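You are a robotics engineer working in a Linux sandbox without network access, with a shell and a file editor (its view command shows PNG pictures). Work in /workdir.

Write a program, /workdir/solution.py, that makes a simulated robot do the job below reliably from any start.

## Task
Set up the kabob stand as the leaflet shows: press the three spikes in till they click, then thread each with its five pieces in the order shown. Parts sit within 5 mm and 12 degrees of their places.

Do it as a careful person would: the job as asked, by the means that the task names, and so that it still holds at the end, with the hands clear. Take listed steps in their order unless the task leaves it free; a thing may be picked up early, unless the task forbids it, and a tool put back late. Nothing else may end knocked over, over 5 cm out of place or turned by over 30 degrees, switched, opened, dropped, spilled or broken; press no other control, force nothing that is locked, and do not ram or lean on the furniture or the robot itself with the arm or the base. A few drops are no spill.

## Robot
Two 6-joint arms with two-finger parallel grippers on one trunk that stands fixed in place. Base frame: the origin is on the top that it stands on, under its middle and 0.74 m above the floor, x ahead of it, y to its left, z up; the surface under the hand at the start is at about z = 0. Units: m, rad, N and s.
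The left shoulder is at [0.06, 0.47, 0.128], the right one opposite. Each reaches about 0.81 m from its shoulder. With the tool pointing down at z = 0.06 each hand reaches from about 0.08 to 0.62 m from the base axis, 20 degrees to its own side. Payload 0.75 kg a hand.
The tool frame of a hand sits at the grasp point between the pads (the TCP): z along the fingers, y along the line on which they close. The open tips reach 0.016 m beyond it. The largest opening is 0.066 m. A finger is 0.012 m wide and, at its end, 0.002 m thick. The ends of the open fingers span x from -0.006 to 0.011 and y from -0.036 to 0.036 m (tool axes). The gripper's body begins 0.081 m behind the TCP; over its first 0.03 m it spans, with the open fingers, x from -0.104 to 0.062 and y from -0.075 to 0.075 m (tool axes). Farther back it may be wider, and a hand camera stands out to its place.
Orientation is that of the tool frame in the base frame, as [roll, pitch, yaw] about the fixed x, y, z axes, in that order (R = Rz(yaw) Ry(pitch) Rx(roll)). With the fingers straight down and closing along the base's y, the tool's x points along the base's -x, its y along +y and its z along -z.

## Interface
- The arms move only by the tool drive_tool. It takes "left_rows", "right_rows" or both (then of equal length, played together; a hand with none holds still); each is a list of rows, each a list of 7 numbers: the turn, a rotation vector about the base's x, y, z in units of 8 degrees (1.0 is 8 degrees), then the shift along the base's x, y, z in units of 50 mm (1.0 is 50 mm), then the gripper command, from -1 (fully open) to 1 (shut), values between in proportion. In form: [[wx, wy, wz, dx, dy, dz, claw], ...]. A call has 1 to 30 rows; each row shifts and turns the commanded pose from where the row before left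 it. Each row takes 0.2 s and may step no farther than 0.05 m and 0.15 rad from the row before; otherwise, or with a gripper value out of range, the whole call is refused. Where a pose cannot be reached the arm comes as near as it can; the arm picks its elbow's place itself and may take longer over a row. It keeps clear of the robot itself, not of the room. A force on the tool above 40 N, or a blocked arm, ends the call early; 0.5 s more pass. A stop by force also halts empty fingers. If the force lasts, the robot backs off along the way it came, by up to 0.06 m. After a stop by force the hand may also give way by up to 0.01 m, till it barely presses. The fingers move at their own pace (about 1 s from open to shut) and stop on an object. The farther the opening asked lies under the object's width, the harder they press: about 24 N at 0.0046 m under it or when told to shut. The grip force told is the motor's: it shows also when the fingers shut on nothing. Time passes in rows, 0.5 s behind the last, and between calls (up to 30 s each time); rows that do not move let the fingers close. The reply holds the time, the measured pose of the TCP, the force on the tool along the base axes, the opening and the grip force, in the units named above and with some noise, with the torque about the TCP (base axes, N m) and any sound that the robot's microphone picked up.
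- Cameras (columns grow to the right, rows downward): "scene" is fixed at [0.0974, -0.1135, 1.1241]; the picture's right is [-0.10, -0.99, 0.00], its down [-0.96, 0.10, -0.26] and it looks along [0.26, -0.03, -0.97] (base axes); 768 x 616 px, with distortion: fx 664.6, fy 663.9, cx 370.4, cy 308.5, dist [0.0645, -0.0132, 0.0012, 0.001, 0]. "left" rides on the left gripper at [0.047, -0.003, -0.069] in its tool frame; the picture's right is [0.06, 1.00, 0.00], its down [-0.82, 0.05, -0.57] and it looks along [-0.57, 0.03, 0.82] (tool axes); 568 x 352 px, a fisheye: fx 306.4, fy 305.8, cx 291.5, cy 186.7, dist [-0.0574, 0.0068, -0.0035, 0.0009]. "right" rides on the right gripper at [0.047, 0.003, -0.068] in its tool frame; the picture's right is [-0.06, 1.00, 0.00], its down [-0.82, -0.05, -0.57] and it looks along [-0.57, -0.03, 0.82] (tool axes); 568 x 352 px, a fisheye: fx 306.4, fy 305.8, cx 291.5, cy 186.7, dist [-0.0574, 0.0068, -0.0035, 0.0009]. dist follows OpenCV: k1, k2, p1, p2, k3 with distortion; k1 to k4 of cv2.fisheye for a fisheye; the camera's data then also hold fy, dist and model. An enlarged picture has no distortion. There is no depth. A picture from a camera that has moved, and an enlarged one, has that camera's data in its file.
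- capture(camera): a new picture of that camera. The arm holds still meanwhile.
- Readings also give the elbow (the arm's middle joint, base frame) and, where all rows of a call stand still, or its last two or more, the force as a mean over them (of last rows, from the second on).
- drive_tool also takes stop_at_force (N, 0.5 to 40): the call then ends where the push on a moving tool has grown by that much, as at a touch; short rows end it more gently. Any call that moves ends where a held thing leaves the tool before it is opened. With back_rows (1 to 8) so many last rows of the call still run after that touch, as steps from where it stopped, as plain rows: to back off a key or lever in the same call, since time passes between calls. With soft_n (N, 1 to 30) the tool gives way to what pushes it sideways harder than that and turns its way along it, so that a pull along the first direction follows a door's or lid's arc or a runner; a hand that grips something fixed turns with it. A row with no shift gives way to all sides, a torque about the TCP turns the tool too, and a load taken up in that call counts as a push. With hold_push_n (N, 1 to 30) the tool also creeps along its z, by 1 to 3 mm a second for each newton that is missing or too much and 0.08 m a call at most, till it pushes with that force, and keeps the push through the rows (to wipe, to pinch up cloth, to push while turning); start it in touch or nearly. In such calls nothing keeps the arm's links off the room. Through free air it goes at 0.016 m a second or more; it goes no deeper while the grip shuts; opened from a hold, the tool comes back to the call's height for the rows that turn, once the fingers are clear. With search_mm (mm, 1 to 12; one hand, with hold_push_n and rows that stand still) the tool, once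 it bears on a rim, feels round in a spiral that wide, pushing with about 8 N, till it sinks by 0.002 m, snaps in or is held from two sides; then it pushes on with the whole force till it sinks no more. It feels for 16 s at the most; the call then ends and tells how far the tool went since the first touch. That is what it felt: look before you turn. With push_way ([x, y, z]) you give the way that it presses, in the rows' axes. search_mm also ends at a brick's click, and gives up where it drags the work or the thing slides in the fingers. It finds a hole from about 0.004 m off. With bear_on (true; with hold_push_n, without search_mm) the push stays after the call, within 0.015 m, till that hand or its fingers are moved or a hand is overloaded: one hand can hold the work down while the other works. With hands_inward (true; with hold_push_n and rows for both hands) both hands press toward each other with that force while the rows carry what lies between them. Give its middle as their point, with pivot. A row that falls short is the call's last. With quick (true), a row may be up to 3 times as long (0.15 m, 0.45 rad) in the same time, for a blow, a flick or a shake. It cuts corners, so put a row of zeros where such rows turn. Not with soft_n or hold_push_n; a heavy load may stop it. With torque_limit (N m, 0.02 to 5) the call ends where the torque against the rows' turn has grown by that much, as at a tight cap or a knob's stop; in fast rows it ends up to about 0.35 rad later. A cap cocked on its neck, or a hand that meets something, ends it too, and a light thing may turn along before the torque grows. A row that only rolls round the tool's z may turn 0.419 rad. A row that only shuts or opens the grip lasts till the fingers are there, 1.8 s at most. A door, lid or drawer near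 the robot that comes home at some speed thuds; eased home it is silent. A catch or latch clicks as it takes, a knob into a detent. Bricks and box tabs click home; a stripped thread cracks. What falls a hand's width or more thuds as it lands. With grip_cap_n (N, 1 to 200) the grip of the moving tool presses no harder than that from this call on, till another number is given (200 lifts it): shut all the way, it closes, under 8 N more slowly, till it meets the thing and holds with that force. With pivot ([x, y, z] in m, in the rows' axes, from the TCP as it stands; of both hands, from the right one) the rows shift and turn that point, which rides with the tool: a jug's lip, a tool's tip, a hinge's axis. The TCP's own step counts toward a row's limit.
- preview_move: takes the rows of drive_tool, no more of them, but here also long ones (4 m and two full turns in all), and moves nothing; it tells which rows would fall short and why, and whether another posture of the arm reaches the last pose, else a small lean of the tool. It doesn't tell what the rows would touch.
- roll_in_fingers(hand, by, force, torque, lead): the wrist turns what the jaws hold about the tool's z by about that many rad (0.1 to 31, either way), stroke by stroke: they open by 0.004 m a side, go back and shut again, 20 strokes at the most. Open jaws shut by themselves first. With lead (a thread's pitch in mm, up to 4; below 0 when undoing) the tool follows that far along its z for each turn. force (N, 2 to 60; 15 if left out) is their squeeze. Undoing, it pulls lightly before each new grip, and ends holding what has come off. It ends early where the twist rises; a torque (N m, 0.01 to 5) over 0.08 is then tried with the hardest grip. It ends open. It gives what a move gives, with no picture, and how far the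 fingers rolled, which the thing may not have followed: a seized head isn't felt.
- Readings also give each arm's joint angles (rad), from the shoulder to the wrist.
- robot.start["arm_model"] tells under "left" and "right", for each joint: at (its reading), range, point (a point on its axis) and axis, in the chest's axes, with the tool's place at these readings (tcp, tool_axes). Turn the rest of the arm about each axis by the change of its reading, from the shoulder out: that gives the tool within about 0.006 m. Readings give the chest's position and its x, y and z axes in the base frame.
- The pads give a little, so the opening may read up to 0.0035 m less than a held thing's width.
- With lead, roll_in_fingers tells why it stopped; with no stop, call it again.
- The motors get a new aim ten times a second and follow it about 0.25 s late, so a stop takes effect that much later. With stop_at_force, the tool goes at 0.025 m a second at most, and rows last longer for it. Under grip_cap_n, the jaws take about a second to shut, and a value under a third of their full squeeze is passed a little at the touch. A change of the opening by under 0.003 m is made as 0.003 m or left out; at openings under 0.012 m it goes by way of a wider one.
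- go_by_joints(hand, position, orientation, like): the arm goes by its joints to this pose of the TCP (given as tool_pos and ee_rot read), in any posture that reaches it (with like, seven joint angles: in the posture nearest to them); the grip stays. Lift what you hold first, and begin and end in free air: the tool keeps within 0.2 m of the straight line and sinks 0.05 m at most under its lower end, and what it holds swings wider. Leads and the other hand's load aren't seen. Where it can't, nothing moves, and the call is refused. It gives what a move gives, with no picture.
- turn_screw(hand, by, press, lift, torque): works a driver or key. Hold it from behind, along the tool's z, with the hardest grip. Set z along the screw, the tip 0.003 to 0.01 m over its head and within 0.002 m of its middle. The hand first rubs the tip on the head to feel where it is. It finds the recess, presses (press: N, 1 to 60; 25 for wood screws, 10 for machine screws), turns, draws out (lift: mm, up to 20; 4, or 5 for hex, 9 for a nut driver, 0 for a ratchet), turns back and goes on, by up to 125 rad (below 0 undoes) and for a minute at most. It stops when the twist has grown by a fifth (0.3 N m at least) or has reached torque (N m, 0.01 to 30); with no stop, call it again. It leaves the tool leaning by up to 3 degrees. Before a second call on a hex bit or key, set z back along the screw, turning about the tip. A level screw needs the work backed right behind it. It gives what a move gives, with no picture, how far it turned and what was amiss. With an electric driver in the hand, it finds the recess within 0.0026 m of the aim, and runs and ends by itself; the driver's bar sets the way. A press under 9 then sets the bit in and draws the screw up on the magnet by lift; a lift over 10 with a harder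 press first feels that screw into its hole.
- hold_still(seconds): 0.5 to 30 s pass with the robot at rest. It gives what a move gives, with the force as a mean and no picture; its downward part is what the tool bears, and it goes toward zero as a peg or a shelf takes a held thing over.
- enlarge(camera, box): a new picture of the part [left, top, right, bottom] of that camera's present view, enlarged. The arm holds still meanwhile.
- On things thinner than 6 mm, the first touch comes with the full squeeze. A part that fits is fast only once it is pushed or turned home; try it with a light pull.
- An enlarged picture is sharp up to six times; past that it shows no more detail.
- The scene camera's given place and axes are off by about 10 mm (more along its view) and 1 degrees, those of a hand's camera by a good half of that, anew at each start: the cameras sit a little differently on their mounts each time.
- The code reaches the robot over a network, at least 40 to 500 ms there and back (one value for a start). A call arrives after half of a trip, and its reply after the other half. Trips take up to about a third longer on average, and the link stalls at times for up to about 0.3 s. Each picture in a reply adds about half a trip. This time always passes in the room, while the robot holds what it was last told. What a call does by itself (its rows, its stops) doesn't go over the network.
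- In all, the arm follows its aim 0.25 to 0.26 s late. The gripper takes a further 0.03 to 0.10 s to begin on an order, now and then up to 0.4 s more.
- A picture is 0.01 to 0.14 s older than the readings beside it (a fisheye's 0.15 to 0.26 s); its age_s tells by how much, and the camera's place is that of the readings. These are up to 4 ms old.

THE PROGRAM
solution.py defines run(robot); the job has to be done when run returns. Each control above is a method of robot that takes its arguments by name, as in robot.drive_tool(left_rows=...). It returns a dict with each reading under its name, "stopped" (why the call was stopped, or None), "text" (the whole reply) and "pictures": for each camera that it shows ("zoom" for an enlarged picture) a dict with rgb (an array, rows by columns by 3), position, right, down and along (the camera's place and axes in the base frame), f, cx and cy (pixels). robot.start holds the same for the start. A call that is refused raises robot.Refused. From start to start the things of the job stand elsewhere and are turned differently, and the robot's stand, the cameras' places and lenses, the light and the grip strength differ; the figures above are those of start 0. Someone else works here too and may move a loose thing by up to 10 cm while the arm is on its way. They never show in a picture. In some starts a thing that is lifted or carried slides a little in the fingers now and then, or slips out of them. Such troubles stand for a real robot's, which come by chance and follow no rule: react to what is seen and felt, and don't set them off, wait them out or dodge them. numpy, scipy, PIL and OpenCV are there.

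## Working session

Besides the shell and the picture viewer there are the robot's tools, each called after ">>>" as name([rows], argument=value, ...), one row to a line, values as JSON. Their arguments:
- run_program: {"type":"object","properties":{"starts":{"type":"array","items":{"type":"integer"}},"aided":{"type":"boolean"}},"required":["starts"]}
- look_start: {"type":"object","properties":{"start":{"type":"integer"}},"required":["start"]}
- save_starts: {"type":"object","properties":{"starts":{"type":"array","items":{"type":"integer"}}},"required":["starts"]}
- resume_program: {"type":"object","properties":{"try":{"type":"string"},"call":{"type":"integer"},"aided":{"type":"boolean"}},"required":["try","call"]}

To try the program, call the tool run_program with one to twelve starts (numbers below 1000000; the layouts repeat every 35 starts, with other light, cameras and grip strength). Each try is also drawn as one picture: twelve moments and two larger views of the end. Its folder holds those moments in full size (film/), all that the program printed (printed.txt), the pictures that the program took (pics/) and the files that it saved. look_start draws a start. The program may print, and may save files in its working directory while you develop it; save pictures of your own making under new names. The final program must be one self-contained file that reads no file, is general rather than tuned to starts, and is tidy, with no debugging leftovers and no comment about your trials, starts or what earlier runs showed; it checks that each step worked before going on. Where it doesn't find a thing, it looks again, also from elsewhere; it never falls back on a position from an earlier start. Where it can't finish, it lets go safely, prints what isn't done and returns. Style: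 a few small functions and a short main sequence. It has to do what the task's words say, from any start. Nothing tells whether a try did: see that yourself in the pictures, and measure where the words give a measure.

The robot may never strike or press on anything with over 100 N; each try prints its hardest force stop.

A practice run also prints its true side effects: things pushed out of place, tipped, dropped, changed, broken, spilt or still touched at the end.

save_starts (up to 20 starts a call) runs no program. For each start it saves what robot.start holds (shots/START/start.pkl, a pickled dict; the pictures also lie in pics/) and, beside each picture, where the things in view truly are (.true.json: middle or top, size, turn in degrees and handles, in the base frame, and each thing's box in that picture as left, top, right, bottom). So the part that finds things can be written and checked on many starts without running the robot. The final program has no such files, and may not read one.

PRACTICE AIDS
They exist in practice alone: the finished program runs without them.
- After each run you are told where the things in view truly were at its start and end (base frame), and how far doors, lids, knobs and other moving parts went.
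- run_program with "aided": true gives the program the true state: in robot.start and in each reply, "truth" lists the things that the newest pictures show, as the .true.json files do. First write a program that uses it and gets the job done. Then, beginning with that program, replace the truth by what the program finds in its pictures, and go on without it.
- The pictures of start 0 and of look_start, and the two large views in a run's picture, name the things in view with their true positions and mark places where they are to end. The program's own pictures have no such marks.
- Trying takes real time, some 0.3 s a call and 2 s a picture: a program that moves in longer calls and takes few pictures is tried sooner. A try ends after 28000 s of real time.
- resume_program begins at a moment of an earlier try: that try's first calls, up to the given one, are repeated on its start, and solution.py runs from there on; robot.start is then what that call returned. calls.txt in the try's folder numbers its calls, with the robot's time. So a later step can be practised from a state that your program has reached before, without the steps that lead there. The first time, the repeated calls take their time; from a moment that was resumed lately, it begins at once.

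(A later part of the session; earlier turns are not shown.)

View /tmp/m.png

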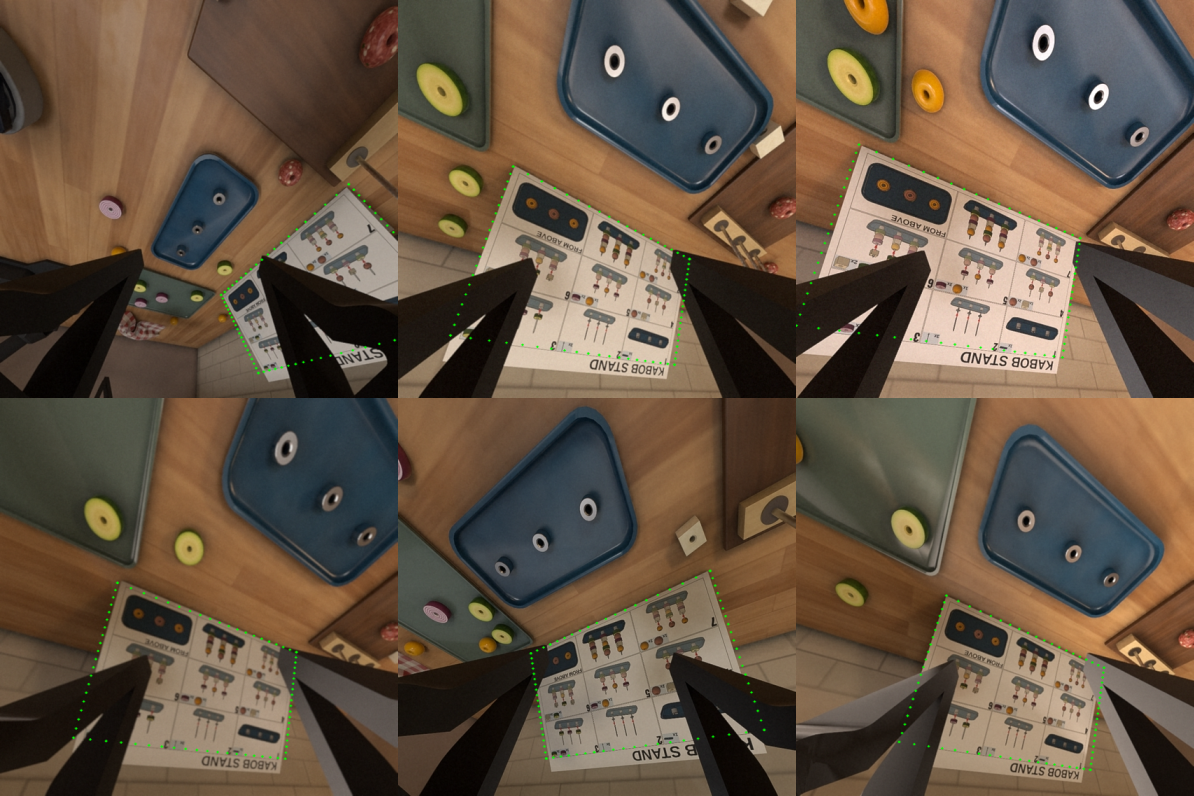

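```bash
cd /workdir && ls src dev && cat build.sh && cat src/05_dbg.py src/10_geometry.py src/20_view.py
```

```text
dev:
a.png
b.png
base.py
camfit.py
camfit2.py
cat.py
col2.py
colors.py
crops.py
eval1.py
eval2.py
eval3.py
exp1.py
exp2.py
exp3.py
ident.py
ident2.py
leaf.py
load.py
m0.png
m1.png
m2.png
mont.py
ortho.py
restore.py
t.py
t2.py
tilted.py
tips.py
truths.py
v1.py

src:
05_dbg.py
10_geometry.py
20_view.py
25_spike.py
26_pieces.py
27_leaflet.py
30_arm.py
40_calib.py
#!/bin/bash
# build.sh [extra files]: concatenates src/NN_*.py and extras into solution.py
cd /workdir; cat src/[0-8][0-9]_*.py "$@" > solution.py; python3 -m py_compile solution.py
import pickle
def dbg(*a): print(*a, flush=True)
from itertools import product

import cv2
import numpy as np
from numpy.linalg import inv, norm
from scipy.optimize import least_squares
from scipy.spatial.transform import Rotation

UP = np.array([0.0, 0.0, 1.0])
SOCKET_Z, SOCKET_R, SOCKET_GAP = 0.026, 0.0108, 0.08
COLLAR_R, SHAFT_R, SPIKE_LENGTH, RACK_GAP, RACK_Z = 0.013, 0.003, 0.148, 0.07, 0.036
OPEN, FINGER_END, HAND_LENGTH = 0.066, 0.016, 0.2
LEAFLET_SIZE, LEAFLET_LEAN = (0.43, 0.27), 0.49
LINK, REACH, TRAVEL_X, TRAVEL_Z = 0.303, 0.595, 0.55, 0.245


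class Trouble(Exception):
    """A step did not work."""


# ---------------------------------------------------------------- geometry

def unit(v):
    return v / np.maximum(norm(v, axis=-1, keepdims=True), 1e-9)


def wrap(angle, period=2 * np.pi):
    return (angle + period / 2) % period - period / 2


def bearing(v):
    return np.arctan2(v[1], v[0])


def level(angle):
    return np.array([np.cos(angle), np.sin(angle), 0.0])


def pose(p=(0, 0, 0), R=np.eye(3)):
    T = np.eye(4)
    T[:3, :3], T[:3, 3] = R, p
    return T


def turn(vector):
    return cv2.Rodrigues(np.array(vector, float))[0]


def turn_between(A, B):
    """Rotation vector that takes the axes of pose A to those of pose B."""
    return Rotation.from_matrix(B[:3, :3] @ A[:3, :3].T).as_rotvec()


def hinge(point, vector):
    return pose(point - turn(vector) @ point, turn(vector))


def at(T, points):
    return np.asarray(points) @ T[:3, :3].T + T[:3, 3]


def nudged(T, x):
    return pose(T[:3, 3] + x[:3], turn(x[3:]) @ T[:3, :3])


def moved(T, shift):
    return pose(shift) @ T


def attitude(heading, tilt, roll=0.0):
    """Tool axes with the fingers leaning from straight down toward the heading."""
    return Rotation.from_euler("ZYX", [heading, -tilt, roll]).as_matrix() @ np.diag([-1.0, 1, -1])


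def angles_of(T):
    return Rotation.from_matrix(T[:3, :3] @ np.diag([-1.0, 1, -1])).as_euler("ZYX") * [1, -1, 1]


def circle(radius, z=0.0, count=48):
    a = np.arange(count) * 2 * np.pi / count
    return np.c_[radius * np.cos(a), radius * np.sin(a), np.full(count, z)]


# ---------------------------------------------------------------- pictures

def camera_pose(picture):
    axes = np.c_[picture["right"], picture["down"], picture["along"]]
    return pose(picture["position"], Rotation.from_matrix(axes).as_matrix())


def sample(image, pixels):
    return cv2.remap(image, np.float32(pixels), None, cv2.INTER_LINEAR, borderMode=cv2.BORDER_REPLICATE)


def colours(rgb):
    """Each pixel as log(R/G), log(B/G) and log brightness."""
    logs = np.log(cv2.GaussianBlur(np.float32(rgb), (0, 0), 0.8) + 6)
    return np.dstack([logs[..., 0] - logs[..., 1], logs[..., 2] - logs[..., 1], logs.mean(2)])


def wood_colour(rgb):
    """The colour of the worktop in a picture, which tells the light and the camera's cast."""
    pixels, wood = colours(rgb).reshape(-1, 3)[::7], np.float32([0.33, -0.4, 4.6])
    for width in (0.25, 0.1, 0.06, 0.06):
        wood = np.median(pixels[norm((pixels - wood) * [1, 1, 0.25], axis=1) < width], 0)
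    return wood


class View:
    """An enlarged picture, with its colours relative to the worktop's."""

    def __init__(self, picture, wood):
        self.rgb = np.float32(picture["rgb"])
        self.hue = colours(self.rgb) - wood
        self.edgy = np.maximum(self.hue, np.float32([-9, -0.7, -9])) * np.float32([1, 1, 0.4])
        self.free = np.pad(np.ones(np.array(self.rgb.shape[:2]) - 6, np.float32), 3)
        self.f, self.middle = picture["f"], np.array([picture["cx"], picture["cy"]])
        self.T = self.told = camera_pose(picture)

    def hide(self, points):
        """Mark what a convex thing with these corners covers."""
        cv2.fillConvexPoly(self.free, cv2.convexHull(np.int32(self.pixels(points).clip(-30000, 30000))), 0)

    def pixels(self, points):
        X = at(inv(self.T), points)
        return X[..., :2] / np.maximum(X[..., 2:], 1e-3) * self.f + self.middle

    def rays(self, pixels):
        d = (np.asarray(pixels) - self.middle) / self.f
        return unit(np.concatenate([d, np.ones_like(d[..., :1])], -1)) @ self.T[:3, :3].T

    def on_level(self, pixels, z):
        d = self.rays(pixels)
        return self.T[:3, 3] + d * (z - self.T[2, 3]) / d[..., 2:]

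    def shows(self, points):
        q = self.pixels(points)
        return sample(self.free, q.reshape(-1, q.shape[-2], 2)).reshape(q.shape[:-1]) > 0.99

    def scale(self, point):
        """Pixels per metre at a point."""
        return self.f / max(at(inv(self.T), point)[2], 0.02)


def outline(view, T, part, count):
    """Points spread round the outline of a convex part, and the outward normals of their pixels."""
    q = view.pixels(at(T, part))
    a = cv2.convexHull(np.float32(q), returnPoints=False)[:, 0]
    b = np.roll(a, -1)
    lengths = norm(q[b] - q[a], axis=1)
    ends = np.cumsum(lengths)
    s = (np.arange(count) + 0.5) / count * ends[-1]
    k = np.searchsorted(ends, s)
    share = ((ends[k] - s) / lengths[k])[:, None]
    return part[a[k]] * share + part[b[k]] * (1 - share), unit(q[b] - q[a])[k] @ [[0, -1], [1, 0]]


def steps(image, pixels, normals, reach):
    """Offset along each normal at which the image falls most, and how much it falls there."""
    t = np.linspace(-1.5, 1.5, 37) * reach
    profile = sample(image, pixels[:, None] + normals[:, None] * t[:, None])
    kernel = np.r_[np.linspace(0.3, 1, 5), 0, -np.linspace(1, 0.3, 5)][None] / 3.25
    fall = cv2.filter2D(profile, -1, kernel, borderType=cv2.BORDER_REPLICATE)
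    fall = fall if fall.ndim == 2 else norm(fall, axis=2)
    k = (fall * np.exp(-0.3 * (t / reach) ** 2))[:, 5:-5].argmax(1) + 5
    before, best, after = (fall[np.arange(len(k)), k + d] for d in (-1, 0, 1))
    between = np.clip((after - before) / np.maximum(2 * (2 * best - before - after), 1e-6), -1, 1)
    return t[k] + between * (t[1] - t[0]), best


def fit(edges_at, start, spread, reaches):
    """Refine a pose until its edges lie on those in the pictures; also gives the share that do.

    edges_at(T) lists (view, image, contrast, model points, normals); spread is the prior's width."""
    x = np.zeros(6)
    for reach in reaches:
        found = []
        for view, image, contrast, points, normals in edges_at(nudged(start, x)):
            world = at(nudged(start, x), points)
            q, scale = view.pixels(world), view.scale(world.mean(0))
            offset, fall = steps(image, q, normals, max(reach * scale, 3))
            weight = np.clip(fall / contrast, 0, 1) * view.shows(world)
            found.append((view, points, normals, q + normals * offset[:, None], scale, weight))
        weight = np.concatenate([f[5] for f in found])

        def misses(y):
            T = nudged(start, y)
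            return np.concatenate([((v.pixels(at(T, p)) - q) * n).sum(1) / s for v, p, n, q, s, _ in found])

        for width in (reach, reach / 2, reach / 4, reach / 4):
            miss = misses(x)
            slope = np.array([misses(x + d) - miss for d in np.eye(6) * 1e-4]).T / 1e-4
            w = weight / (1 + (miss / width) ** 2) ** 2 / 0.001 ** 2
            prior = 1 / np.square(spread)
            x -= np.linalg.solve(slope.T * w @ slope + np.diag(prior), slope.T @ (w * miss) + prior * x)
    return nudged(start, x), np.mean(weight * (abs(misses(x)) < 0.0008))


def grid(middle, half, cell):
    steps_ = np.arange(-half, half, cell)
    return middle + np.stack(np.meshgrid(steps_, steps_, [0.0], indexing="ij"), -1)[:, :, 0]


def ring_mean(image, inner, outer, cell):
    n = int(outer / cell) + 1
    d = np.hypot(*np.mgrid[-n:n + 1, -n:n + 1]) * cell
    kernel = np.float32((d >= inner) & (d < outer))
    return cv2.filter2D(image, -1, kernel / kernel.sum())


def socket_score(hue, cell):
    redness = np.clip(hue[..., 0] - hue[..., 1] + 0.74, -0.7, 0.1)
    return ring_mean(redness, 0.006, 0.010, cell) - ring_mean(redness, 0.012, 0.017, cell) \
        - 2 * np.maximum(ring_mean(redness, 0.013, 0.028, cell), -0.15) - 0.3


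def collar_score(hue, cell):
    rack = np.exp(-(((hue[..., :2] - [-0.13, -0.04]) / [0.08, 0.13]) ** 2).sum(-1) / 2) * (hue[..., 2] > -0.5)
    grey = np.clip(hue[..., 1] / 0.2, 0, 1) * (abs(hue[..., 0] + hue[..., 1]) < 0.2)
    return np.minimum(ring_mean(np.float32(grey), 0.005, 0.012, cell), ring_mean(np.float32(rack), 0.015, 0.024, cell))


def find_row(views, middle, half, score_of, gap, slack):
    """Three round things in a row across the table, right to left, and how clearly they show."""
    cell = 0.002
    points = grid(middle, half, cell)
    seen = [view.shows(points) for view in views]
    scores = [score_of(sample(view.hue, view.pixels(points)), cell) for view in views]
    score = np.sum(np.multiply(seen, scores), 0) / np.maximum(np.sum(seen, 0), 1)
    n = int(slack / cell)
    loose = cv2.dilate(score, np.ones((2 * n + 1, 2 * n + 1)))
    best = (-9, None)
    for angle in np.radians(np.arange(45, 136, 3)):
        d = np.round(level(angle)[:2] * gap / cell).astype(int)
        three = np.array([loose, np.roll(loose, d, (0, 1)), np.roll(loose, -d, (0, 1))])
        total = (three.min(0) + three.mean(0)) / 2
        k = np.array(np.unravel_index(total.argmax(), total.shape))
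        best = max(best, (total.max(), [k - d, k, k + d]), key=lambda b: b[0])
    row = []
    for i, j in best[1]:
        near = (abs(np.indices(score.shape) - np.array([i, j])[:, None, None]) <= n + 1).all(0)
        row.append(points[np.unravel_index(np.where(near, score, -9).argmax(), score.shape)])
    return np.array(row), best[0]


def fit_socket(view, near):
    rim = circle(SOCKET_R)
    redness = np.clip(view.hue[..., 0] - view.hue[..., 1] + 0.74, -1, 0.1)
    T, share = fit(lambda T: [(view, redness, 0.1, *outline(view, T, rim, 40))], pose(near),
                   [0.01] * 3 + [0.1] * 3, [0.004, 0.002, 0.001])
    return T[:3, 3], share
```

```bash
cd /workdir && cat src/25_spike.py src/26_pieces.py src/27_leaflet.py
```

```text
def round_edges(view, T, profile, count):
    """Points on the two flanks of a turned part with this (z, radius) profile, and their normals."""
    side = unit(np.cross(UP, at(inv(T), view.T[:3, 3])))
    z = np.linspace(profile[0][0], profile[-1][0], count)
    radius = np.interp(z, *np.transpose(profile))
    points, normals = [], []
    for way in (side, -side):
        flank = np.outer(z, UP) + np.outer(radius, way)
        q = view.pixels(at(T, flank))
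        normal = unit(np.gradient(q, axis=0)) @ [[0, -1], [1, 0]]
        points.append(flank)
        normals.append(normal * np.sign((normal * (view.pixels(at(T, flank + 0.001 * way)) - q)).sum()))
    return np.concatenate(points), np.concatenate(normals)


def spike_edges(view, T):
    """A spike's frame lies on top of its collar."""
    shaft = [(0.008, SHAFT_R), (SPIKE_LENGTH - 0.012, SHAFT_R)]
    point = [(SPIKE_LENGTH - 0.009, 0.75 * SHAFT_R), (SPIKE_LENGTH - 0.002, 0.2 * SHAFT_R)]
    return [(view, view.hue, 0.12, *outline(view, T, circle(COLLAR_R), 40)),
            (view, view.hue, 0.12, *outline(view, T, np.r_[circle(COLLAR_R), circle(COLLAR_R, -0.003)], 40)),
            (view, view.hue, 0.12, *round_edges(view, T, shaft, 30)),
            (view, view.hue, 0.12, *round_edges(view, T, point, 5))]


def wheel(radius, height):
    return np.r_[circle(radius, height / 2), circle(radius, -height / 2)]


def ball(radius, height):
    return np.concatenate([circle(np.sqrt(radius ** 2 - z ** 2), z, 32) for z in np.linspace(-0.5, 0.5, 11) * height])


def block(*size):
    return np.array(list(product((-0.5, 0.5), repeat=3))) * size


BODY = {"zucchini": wheel(0.021, 0.02), "onion": wheel(0.02, 0.017), "meatball": ball(0.019, 0.032),
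        "tomato": ball(0.0175, 0.029), "paneer": block(0.029, 0.029, 0.025)}
BALLS = ("meatball", "tomato")
# per kind: typical colours (see colours()) relative to the worktop, each with its spread
TINTS = {"zucchini": [(-0.24, -0.2, 0.3, 0.09, 0.17, 0.55), (-0.45, -0.35, -0.8, 0.12, 0.2, 0.6)],
         "onion": [(-0.1, 0.43, 0.3, 0.09, 0.08, 0.5), (0.4, 0.6, -0.8, 0.25, 0.15, 0.6)],
         "meatball": [(0.28, 0.19, -0.25, 0.13, 0.11, 0.5)],
         "tomato": [(0.05, -0.9, -0.2, 0.13, 0.35, 0.7)],
         "paneer": [(-0.22, 0.23, 0.5, 0.06, 0.08, 0.4), (-0.14, 0.12, 0.25, 0.045, 0.05, 0.3)],
         "paper": [(-0.22, 0.25, 0.3, 0.08, 0.1, 0.5)]}


def half_height(kind):
    return BODY[kind][:, 2].max()


def likeness(hue, kind):
    hue = np.maximum(hue, np.float32([-9, -0.9, -9]))
    return np.max([np.exp(-0.35 * (((hue - t[:3]) / t[3:]) ** 2).sum(-1)) for t in np.float32(TINTS[kind])], 0)


def blobs(view, kind, middle, half):
    """Places on the table where a patch of a piece's size has its colour."""
    cell = 0.0025
    points = grid(np.r_[middle[:2], 0.017], half, cell)
    seen = np.float32(view.shows(points) & (unit(view.T[:3, 3] - points)[..., 2] > 0.55))
    like = likeness(sample(view.hue, view.pixels(points)), kind) * seen
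    inner, outer = (ring_mean(like, *ring, cell) / np.maximum(ring_mean(seen, *ring, cell), 0.7)
                    for ring in ((0, 0.016), (0.028, 0.036)))
    score = inner - outer
    peaks = (score == cv2.dilate(score, np.ones((15, 15)))) & (score > 0.15) & (ring_mean(seen, 0, 0.022, cell) > 0.7)
    return points[peaks][np.argsort(-score[peaks])[:6]]


def piece_edges(view, kind, T):
    """A piece's outline and the outlines of its flat faces that the camera sees."""
    body, eye = BODY[kind], at(inv(T), view.T[:3, 3])
    parts = [(body, 60)]
    for axis in {"paneer": (0, 1, 2), "zucchini": (2,), "onion": (2,)}.get(kind, ()):
        end = body[:, axis].max() * np.sign(eye[axis])
        if abs(unit(eye - np.eye(3)[axis] * end)[axis]) > 0.2 and abs(eye[axis]) > abs(end):
            parts.append((body[np.isclose(body[:, axis], end)], 24))
    if kind == "meatball":
        return [(view, view.hue[..., 0] + view.hue[..., 1], 0.12, *outline(view, T, *parts[0]))]
    return [(view, view.edgy, 0.1, *outline(view, T, *part)) for part in parts]


def hole_darkness(view, kind, place, attitudes):
    """For each attitude, how much darker than its rim the near end of the hole shows."""
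    facing = attitudes[:, :, 2] @ unit(view.T[:3, 3] - place)
    end, sunk = half_height(kind), 0.003 * (kind in BALLS)
    rings = np.r_[circle(0.001, end - sunk, 8), circle(0.0025, end - sunk, 16), circle(0.0075, end, 24)]
    points = place + rings @ attitudes.transpose(0, 2, 1) * np.sign(facing)[:, None, None]
    light = sample(view.hue[..., 2], view.pixels(points))
    darkness = np.percentile(light[:, 24:], 25, axis=1) - np.sort(light[:, :24])[:, 6:].mean(1)
    return darkness * (abs(facing) > 0.35) * (view.shows(points).mean(1) > 0.7)


def spread_axes(count):
    """Attitudes whose z axes are spread evenly over the upper half of a sphere."""
    return np.array([turn(level(2.4 * i) * np.arccos(1 - i / count)) for i in range(count)])


def fit_piece(view, kind, start, spread=(0.015, 0.3), reaches=(0.006, 0.004, 0.002, 0.001)):
    """A piece's pose near a first guess, and how well that agrees with the picture (0 to 1)."""
    T, share = fit(lambda T: piece_edges(view, kind, T), start, np.repeat(spread, 3), reaches)
    inside = np.array([view.pixels(at(T, BODY[kind][::len(BODY[kind]) // 8 + 1] * s)) for s in (0.4, 0.6, 0.8)])
    return T, share * min(likeness(sample(view.hue, inside), kind).mean() / 0.25, 1)


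def best_fit(view, kind, starts, **options):
    def merit(found):
        T, agreement = found
        darkness = hole_darkness(view, kind, T[:3, 3], T[None, :3, :3])[0]
        return agreement + 0.3 * np.clip(darkness, 0, 0.4) + 0.04 * (abs(T[2, 2]) > 0.99)

    return max((fit_piece(view, kind, start, **options) for start in starts), key=merit)


def upright_guesses(view, kind, place):
    yaws = (0, 0.5, 1) if kind == "paneer" else (0,)
    ray = view.pixels(place)
    return [pose(view.on_level(ray, half_height(kind) + z), turn(UP * a)) for a in yaws for z in (0, 0.012)]


def turn_to_hole(view, kind, T):
    """A ball's pose with its axis through the darkest spot, and how dark that is."""
    attitudes = spread_axes(1500)
    darkness = hole_darkness(view, kind, T[:3, 3], attitudes)
    return pose(T[:3, 3], attitudes[darkness.argmax()]), darkness.max()


def pose_of_piece(view, kind, place):
    """Search for the way a piece lies; gives its pose and its agreement with the picture."""
    T, agreement = best_fit(view, kind, upright_guesses(view, kind, place))
    if agreement < 0.9:
        turned = [pose(T[:3, 3], R @ turn(UP * a)) for R in spread_axes(16) for a in (0, 0.8)[:1 + (kind == "paneer")]]
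        T, agreement = best_fit(view, kind, turned + upright_guesses(view, kind, T[:3, 3]))
    if kind == "paneer":
        return best_fit(view, kind, [pose(T[:3, 3], np.roll(T[:3, :3], k, 1)) for k in range(3)])
    return T, agreement


def leaflet_points(place, across, up):
    """Points of the leaflet that stands at (x, y, turn), given along its foot and up its slope."""
    slope = level(place[2]) * np.sin(LEAFLET_LEAN) + UP * np.cos(LEAFLET_LEAN)
    return np.r_[place[:2], 0] + np.outer(across, level(place[2] + np.pi / 2)) + np.outer(up, slope)


def find_leaflet(views, pan):
    """The place at which the leaflet's outline has paper inside it and none outside."""
    s, half = np.linspace(-1, 1, 9), LEAFLET_SIZE[0] / 2
    up = (s + 1.1) * 0.4 * LEAFLET_SIZE[1]
    borders = [(np.r_[s * (half - 0.02), [half + d] * 9, [-half - d] * 9], np.r_[[-d] * 9, up, up]) for d in (-0.006, 0.008)]
    paper = [likeness(view.hue, "paper") for view in views]
    places = grid(np.r_[pan[0] + 0.2, pan[1], 0], 0.25, 0.005)[20:80].reshape(-1, 1, 3)
    best = (-1, None)
    for angle in np.radians(np.arange(-15, 16, 3)):
        inner, outer = (places + leaflet_points([0, 0, angle], *border) for border in borders)
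        score = sum(((sample(image, view.pixels(inner)) - sample(image, view.pixels(outer)))
                     * view.shows(inner) * view.shows(outer)).mean(1) for view, image in zip(views, paper))
        best = max(best, (score.max(), np.r_[places[score.argmax(), 0, :2], angle]), key=lambda b: b[0])
    return best[1]
```

```bash
cd /workdir && cat src/30_arm.py src/40_calib.py; cat dev/restore.py
```

```text
# ---------------------------------------------------------------- the arms

FINGER = np.array([[0.007, -0.001, 0.017], [-0.007, -0.001, 0.017], [0.007, 0.003, 0.017], [-0.017, -0.001, -0.05],
                   [0.02, -0.001, -0.05], [0.02, 0.04, -0.05], [0.02, 0.06, -0.07], [-0.02, -0.001, -0.08]])


class Arm:
    """One arm, moved and read in true poses: its readings are mended by a fitted error model."""

    def __init__(self, robot, name):
        self.robot, self.name, self.opening = robot, name, OPEN
        self.model = robot.start["arm_model"][name]
        self.chest = np.array(robot.start["chest position"])
        self.shoulder = self.chest + self.model["point"][1]
        self.errors = np.zeros(12)  # six joint offsets, then the camera's shift and turn on its mount
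        self.take(robot.start)
        self.aim = self.told  # the commanded pose
        self.lens = robot.start["pictures"][name]
        self.mount = inv(self.told) @ camera_pose(self.lens)
        self.wood = wood_colour(self.lens["rgb"])

    def take(self, reply):
        self.reply = reply
        self.width, self.force = reply[self.name + "_width"], np.array(reply[self.name + "_wrist_force"])
        self.force = np.array(reply.get(self.name + "_mean force", self.force))
        self.told = pose(reply[self.name + "_tool_pos"],
                         Rotation.from_euler("xyz", reply[self.name + "_ee_rot"]).as_matrix())
        self.joints, T = [], np.eye(4)
        for j in (0, 1, 3, 4, 5, 6):
            point, axis = self.chest + self.model["point"][j], np.array(self.model["axis"][j])
            self.joints.append((at(T, point), T[:3, :3] @ axis))
            T = T @ hinge(point, axis * (reply[self.name + "_joint angles"][j] - self.model["at"][j]))

    def bend(self, joints):
        T = np.eye(4)
        for (point, axis), offset in zip(joints, self.errors):
            T = T @ hinge(point, axis * offset)
        return T

    def true_camera(self, joints, told):
        return self.bend(joints) @ told @ pose(self.errors[6:9], turn(self.errors[9:]))

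    @property
    def tool(self):
        return self.bend(self.joints) @ self.told

    def enlarge(self, box):
        view = View(self.robot.enlarge(camera=self.name, box=[float(b) for b in box])["pictures"]["zoom"], self.wood)
        view.joints = self.joints
        view.T = self.true_camera(self.joints, view.told)
        for side in (1, -1):
            view.hide(at(self.tool, (FINGER + [0, self.width / 2, 0]) * [1, side, 1]))
        return view

    def look(self, points, margin):
        """An enlarged picture of these points and a margin (m) round them."""
        X = at(inv(self.true_camera(self.joints, self.told @ self.mount)), np.reshape(points, (-1, 3)))
        off_axis = np.arctan2(norm(X[:, :2], axis=1), X[:, 2])[:, None]
        q = unit(X[:, :2]) * off_axis * self.lens["f"] + [self.lens["cx"], self.lens["cy"]]
        size, pad = np.array(self.lens["rgb"].shape[1::-1]), margin / norm(X, axis=1)[:, None] * self.lens["f"]
        return self.enlarge(np.r_[np.clip((q - pad).min(0), 0, size - 40), np.clip((q + pad).max(0), 40, size)])

    def drive(self, path, pace=0.04, rest=0, slack=True, **options):
        """Go through these poses, at most `pace` a row. Gives the reason if the robot stopped early.

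        With slack the command keeps its lead over the tool; without, it is set to the poses themselves."""
        bend, claw = self.bend(self.joints), float(np.clip(1 - 2 * self.opening / OPEN, -1, 1))
        rows, last = [], self.tool if slack else bend @ self.aim
        for T in path:
            shift, spin = T[:3, 3] - last[:3, 3], turn_between(last, T) @ bend[:3, :3]
            n = int(max(norm(shift) / pace, norm(spin) / min(0.14, 5 * pace))) + 1
            rows += [[*map(float, np.r_[spin / np.radians(8), shift / 0.05] / n), claw]] * n
            self.aim, last = nudged(self.aim, np.r_[shift, spin]), T
        rows += [[0.0] * 6 + [claw]] * rest
        for k in range(0, len(rows), 30):
            self.take(self.robot.drive_tool(**{self.name + "_rows": rows[k:k + 30]}, **options))
            if self.reply["stopped"]:
                self.aim = self.told
                return self.reply["stopped"]
        return None

    def unload(self):
        """Take the command back to where the tool is, so that it presses on nothing."""
        self.drive([self.tool], 0.015, slack=False)

    def settle(self, T, within=0.001, pace=0.02, tries=6):
        """Close in on a pose; friction holds the arm back, so it takes some goes."""
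        for _ in range(tries):
            if norm(T[:3, 3] - self.tool[:3, 3]) < within and norm(turn_between(self.tool, T)) < 0.012 + 3 * within:
                return True
            if self.drive([T], pace):
                return False
        return False

    def grip(self, opening, cap=None):
        self.opening = opening
        self.drive([], rest=3 if cap else 1, **({"grip_cap_n": cap} if cap else {}))

    def leeway(self, T):
        """How far (m, roughly) a pose lies within what reach, wrist and the room behind the elbow allow."""
        wrist = at(T, [0, 0, -HAND_LENGTH]) - self.shoulder
        way, span = level(bearing(wrist)), norm(wrist)
        rise = np.arctan2(wrist[2], norm(wrist[:2])) + np.arccos(min(span / (2 * LINK), 1))
        forearm = unit(wrist - LINK * (way * np.cos(rise) + UP * np.sin(rise)))
        sticks_out = LINK * np.cos(rise + 0.2) * way[1] * np.sign(self.shoulder[1])
        return min(REACH - span, 0.1 - sticks_out, 0.2 * (2.1 - np.arccos(forearm @ T[:3, 2])),
                   wrist @ level(bearing(T[:3, 3] - self.shoulder)) - 0.1)

    def polar(self, T):
        d = T[:3, 3] - self.shoulder
        heading, tilt, roll = angles_of(T)
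        return np.array([bearing(d), norm(d[:2]), T[2, 3], wrap(heading - bearing(d)), tilt, roll])

    def from_polar(self, x):
        """The pose for polar values, shifted radially and if need be leant until the arm can take it."""
        for ease in np.arange(0, 1.1, 0.1):
            R = attitude(x[0] + x[3] * (1 - ease), x[4] + (0.4 - x[4]) * ease, x[5] * (1 - ease))
            for k in range(60 + int(200 * ease)):
                T = pose(self.shoulder * [1, 1, 0] + (x[1] + 0.002 * k * (-1) ** k) * level(x[0]) + x[2] * UP, R)
                if self.leeway(T) > 0:
                    return T
        raise Trouble(f"the {self.name} arm cannot take a pose")

    def above(self, T):
        """The pose over T from which the hand may swing anywhere."""
        x = self.polar(T)
        x[1:3] = min(x[1], (TRAVEL_X - self.shoulder[0]) / max(np.cos(x[0]), 0.1)), max(x[2], TRAVEL_Z)
        return self.from_polar(x)

    def swing(self, A, B):
        """Poses on an arc round the shoulder, from A to B."""
        a, b = self.polar(A), self.polar(B)
        n = int(np.max(abs(b - a) / [0.06, 0.035, 0.035, 0.07, 0.1, 0.1])) + 1
        return [self.from_polar(a + (b - a) * k / n) for k in range(1, n + 1)]

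    def go(self, T, within=0.02):
        path = self.swing(self.tool, T)
        if self.drive(path, rest=1):
            raise Trouble(f"the {self.name} arm was stopped on its way: {self.reply['stopped']}")
        self.settle(path[-1], within, tries=4)

    def rise(self):
        if self.tool[2, 3] < TRAVEL_Z - 0.015:
            self.go(self.above(self.tool))

    def travel(self, T, within=0.02):
        self.rise()
        if T[2, 3] < TRAVEL_Z - 0.015:
            self.go(self.above(T), 0.008)
        self.go(T, within)

    def park(self):
        self.travel(pose([0.25, 0.95 * self.shoulder[1], 0.28], attitude(0, 0)))

    def face(self, target, swing=0.0, back=0.11, z=TRAVEL_Z, spin=0.0):
        """Go to a place from which the target lies in the free part of the camera's picture."""
        d = target - self.shoulder
        wish = np.array([min(norm(d[:2]), 0.62) - back, 0.5 * swing])
        places = product(np.arange(0.15, 0.53, 0.01), np.arange(-0.4, 0.41, 0.05))
        for radius, aside in sorted(places, key=lambda p: norm([p[0], 0.5 * p[1]] - wish)):
            place = self.shoulder * [1, 1, 0] + radius * level(bearing(d) + aside) + z * UP
            ahead = unit(target - place)
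            side = unit(np.cross(level(bearing(d)), ahead))
            T = pose(place, np.c_[np.cross(side, ahead), side, ahead] @ turn(spin * UP) @ turn([0, 0.2, 0]))
            if self.leeway(T) > 0 and place[0] < TRAVEL_X and norm(place[:2]) > 0.17:
                return self.travel(T)
        raise Trouble(f"the {self.name} arm found no place to look from")
# ---------------------------------------------------------------- calibration

# per view: swing round the shoulder, distance drawn back, height, turn about the line of sight
CALIBRATION_VIEWS = [(0, 0.14, 0.27, 0), (0.25, 0.1, 0.24, 0.8), (0.3, 0.22, 0.3, -0.5), (0, 0.24, 0.24, 0.6),
                     (-0.25, 0.22, 0.3, 0.6), (-0.22, 0.1, 0.24, -0.8), (0, 0.0, 0.29, -0.6), (0, 0.0, 0.235, 0.7)]
FINGER_CORNERS = np.array([[0.006, -0.0335, FINGER_END], [0.006, 0.0335, FINGER_END]])


def socket_row(pan):
    """The three sockets, right to left, of a pan at (x, y, direction of its long side)."""
    return np.r_[pan[:2], SOCKET_Z] + np.outer([-1, 0, 1], level(pan[2])) * SOCKET_GAP


def row_pose(row):
    return np.r_[row.mean(0)[:2], bearing(row[2] - row[0])]


def finger_corners(arm, views):
    """Pixels of the two finger ends: they stay dark while the background changes."""
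    light = cv2.GaussianBlur(np.sort([v.rgb.max(2) for v in views], 0)[-2], (0, 0), 1)
    views[0].T = arm.mount @ pose(arm.errors[6:9], turn(arm.errors[9:]))
    corners, (y, x) = [], np.indices(light.shape)
    for (u, v), inward in zip(views[0].pixels(FINGER_CORNERS), (1, -1)):
        near = np.hypot(x - u, y - v) < 0.016 * views[0].scale(FINGER_CORNERS[0])
        dark = near & (light < np.percentile(light[near], [5, 60]).mean())
        labels = cv2.connectedComponents(cv2.morphologyEx(np.uint8(dark), cv2.MORPH_OPEN, np.ones((3, 3))))[1]
        finger = labels == np.bincount(labels[(labels > 0) & (y > v) & (inward * (x - u) < 0)], minlength=1).argmax()
        ahead = np.where(finger, 0.7 * inward * x - y, -np.inf)
        best = ahead > ahead.max() - 1.5
        corners.append([x[best].mean(), y[best].mean()])
    return np.array(corners)


def solve_errors(arm, sights, fingers, pan, pan_spread):
    """Fit the arm's error model and the pan's place to the sockets and finger ends that were seen."""
    spread = np.r_[[0.015] * 3, [0.04] * 3, [0.006] * 3, [0.008] * 3, pan_spread]

    def misses(x):
        arm.errors, out = x[:12], [x / spread * 0.4]
        for view, index, q in sights:
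            view.T, socket = arm.true_camera(view.joints, view.told), socket_row(pan + x[12:])[index]
            out.append((view.pixels(socket) - q) / view.scale(socket) * 1000)
        for view, q in fingers:
            view.T = arm.mount @ pose(x[6:9], turn(x[9:12]))
            out.append((view.pixels(FINGER_CORNERS) - q).ravel() / view.scale(FINGER_CORNERS[0]) * 2000)
        return np.concatenate(out)

    best = least_squares(misses, np.r_[arm.errors, 0, 0, 0], loss="soft_l1", f_scale=0.5, x_scale=spread)
    return pan + best.x[12:], abs(misses(best.x)[15:])


def calibrate(arm, pan, pan_spread):
    """Look at the sockets from several sides to learn the arm's errors; gives the pan's mended place."""
    sights, backgrounds, middle = [], [], socket_row(pan)[1]
    for where in CALIBRATION_VIEWS:
        arm.face(middle, *where)
        backgrounds.append(arm.enlarge([110, 90, 470, 250]))
        view = arm.look(socket_row(pan), 0.04 if sights else 0.09)
        row, score = find_row([view], middle, 0.2, socket_score, SOCKET_GAP, 0.006 if sights else 0.02)
        for index, near in enumerate(row if score > 0.1 else []):
            socket, share = fit_socket(view, near)
            if share > 0.7:
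                sights.append((view, index, view.pixels(socket)))
        solve_errors(arm, sights, [], pan, pan_spread)
    pan, miss = solve_errors(arm, sights, [(backgrounds[0], finger_corners(arm, backgrounds))], pan, pan_spread)
    dbg(arm.name, len(sights), np.degrees(arm.errors[:6]).round(1), (arm.errors[6:9] * 1000).round(1), np.degrees(arm.errors[9:]).round(1), 'miss', np.percentile(miss[:-4], [50, 80, 100]).round(2), miss[-4:].round(2), pan.round(4))
    if len(sights) < 10 or np.median(miss) > 1:
        raise Trouble(f"the {arm.name} arm could not be calibrated on the pan's sockets")
    return pan


def scene_view(robot, points=None, margin=0):
    """The fixed camera's whole view, or the part round some points."""
    lens = robot.start["pictures"]["scene"]
    size = np.array(lens["rgb"].shape[1::-1])
    box = np.r_[0, 0, size]
    if points is not None:
        X = at(inv(camera_pose(lens)), np.reshape(points, (-1, 3)))
        q, pad = X[:, :2] / X[:, 2:] * lens["f"] + [lens["cx"], lens["cy"]], margin * lens["f"] / X[:, 2].mean()
        box = np.r_[np.clip(q.min(0) - pad, 0, size - 60), np.clip(q.max(0) + pad, 60, size)]
    return View(robot.enlarge(camera="scene", box=[float(b) for b in box])["pictures"]["zoom"], wood_colour(lens["rgb"]))



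VIEWS=[];TRUTH=[None];TAG=[""]
_enl=Arm.enlarge
def _enlarge(self,box):
    v=_enl(self,box)
    VIEWS.append(dict(arm=self.name,T=v.T,tool=self.tool,width=self.width,f=v.f,cx=v.middle[0],cy=v.middle[1],png=cv2.imencode('.png',np.uint8(v.rgb))[1],t=self.reply['t'],wood=self.wood,truth=TRUTH[0],tag=TAG[0]))
    v.index=len(VIEWS)-1
    return v
Arm.enlarge=_enlarge
def dump(): pickle.dump(VIEWS,open('views.pkl','wb'))
def restore(robot, folder):
    np.set_printoptions(suppress=True,linewidth=200,precision=4)
    log=pickle.load(open(f'/workdir/runs/{folder}/log.pkl','rb'))
    robot.start=log['start']
    arms=Arm(robot,'left'),Arm(robot,'right')
    r=robot.hold_still(seconds=.5)
    for a in arms:
        a.errors=log.get(a.name,a.errors);a.take(r);a.aim=a.told
    return arms,log
def st(a,tag=''):
    r=a.reply
    dbg(tag,a.tool[:3,3].round(4),np.degrees(angles_of(a.tool)).round(1),'F',r[a.name+'_wrist_force'],'w',a.width,r[a.name+'_grip_force'],r['stopped'] or '',*[l for l in r['text'].split('\n') if not l.startswith(('left_','right_','t:','chest','left joints','right joints'))])
def run(robot):
    try: main(robot)
    finally: dump()
```

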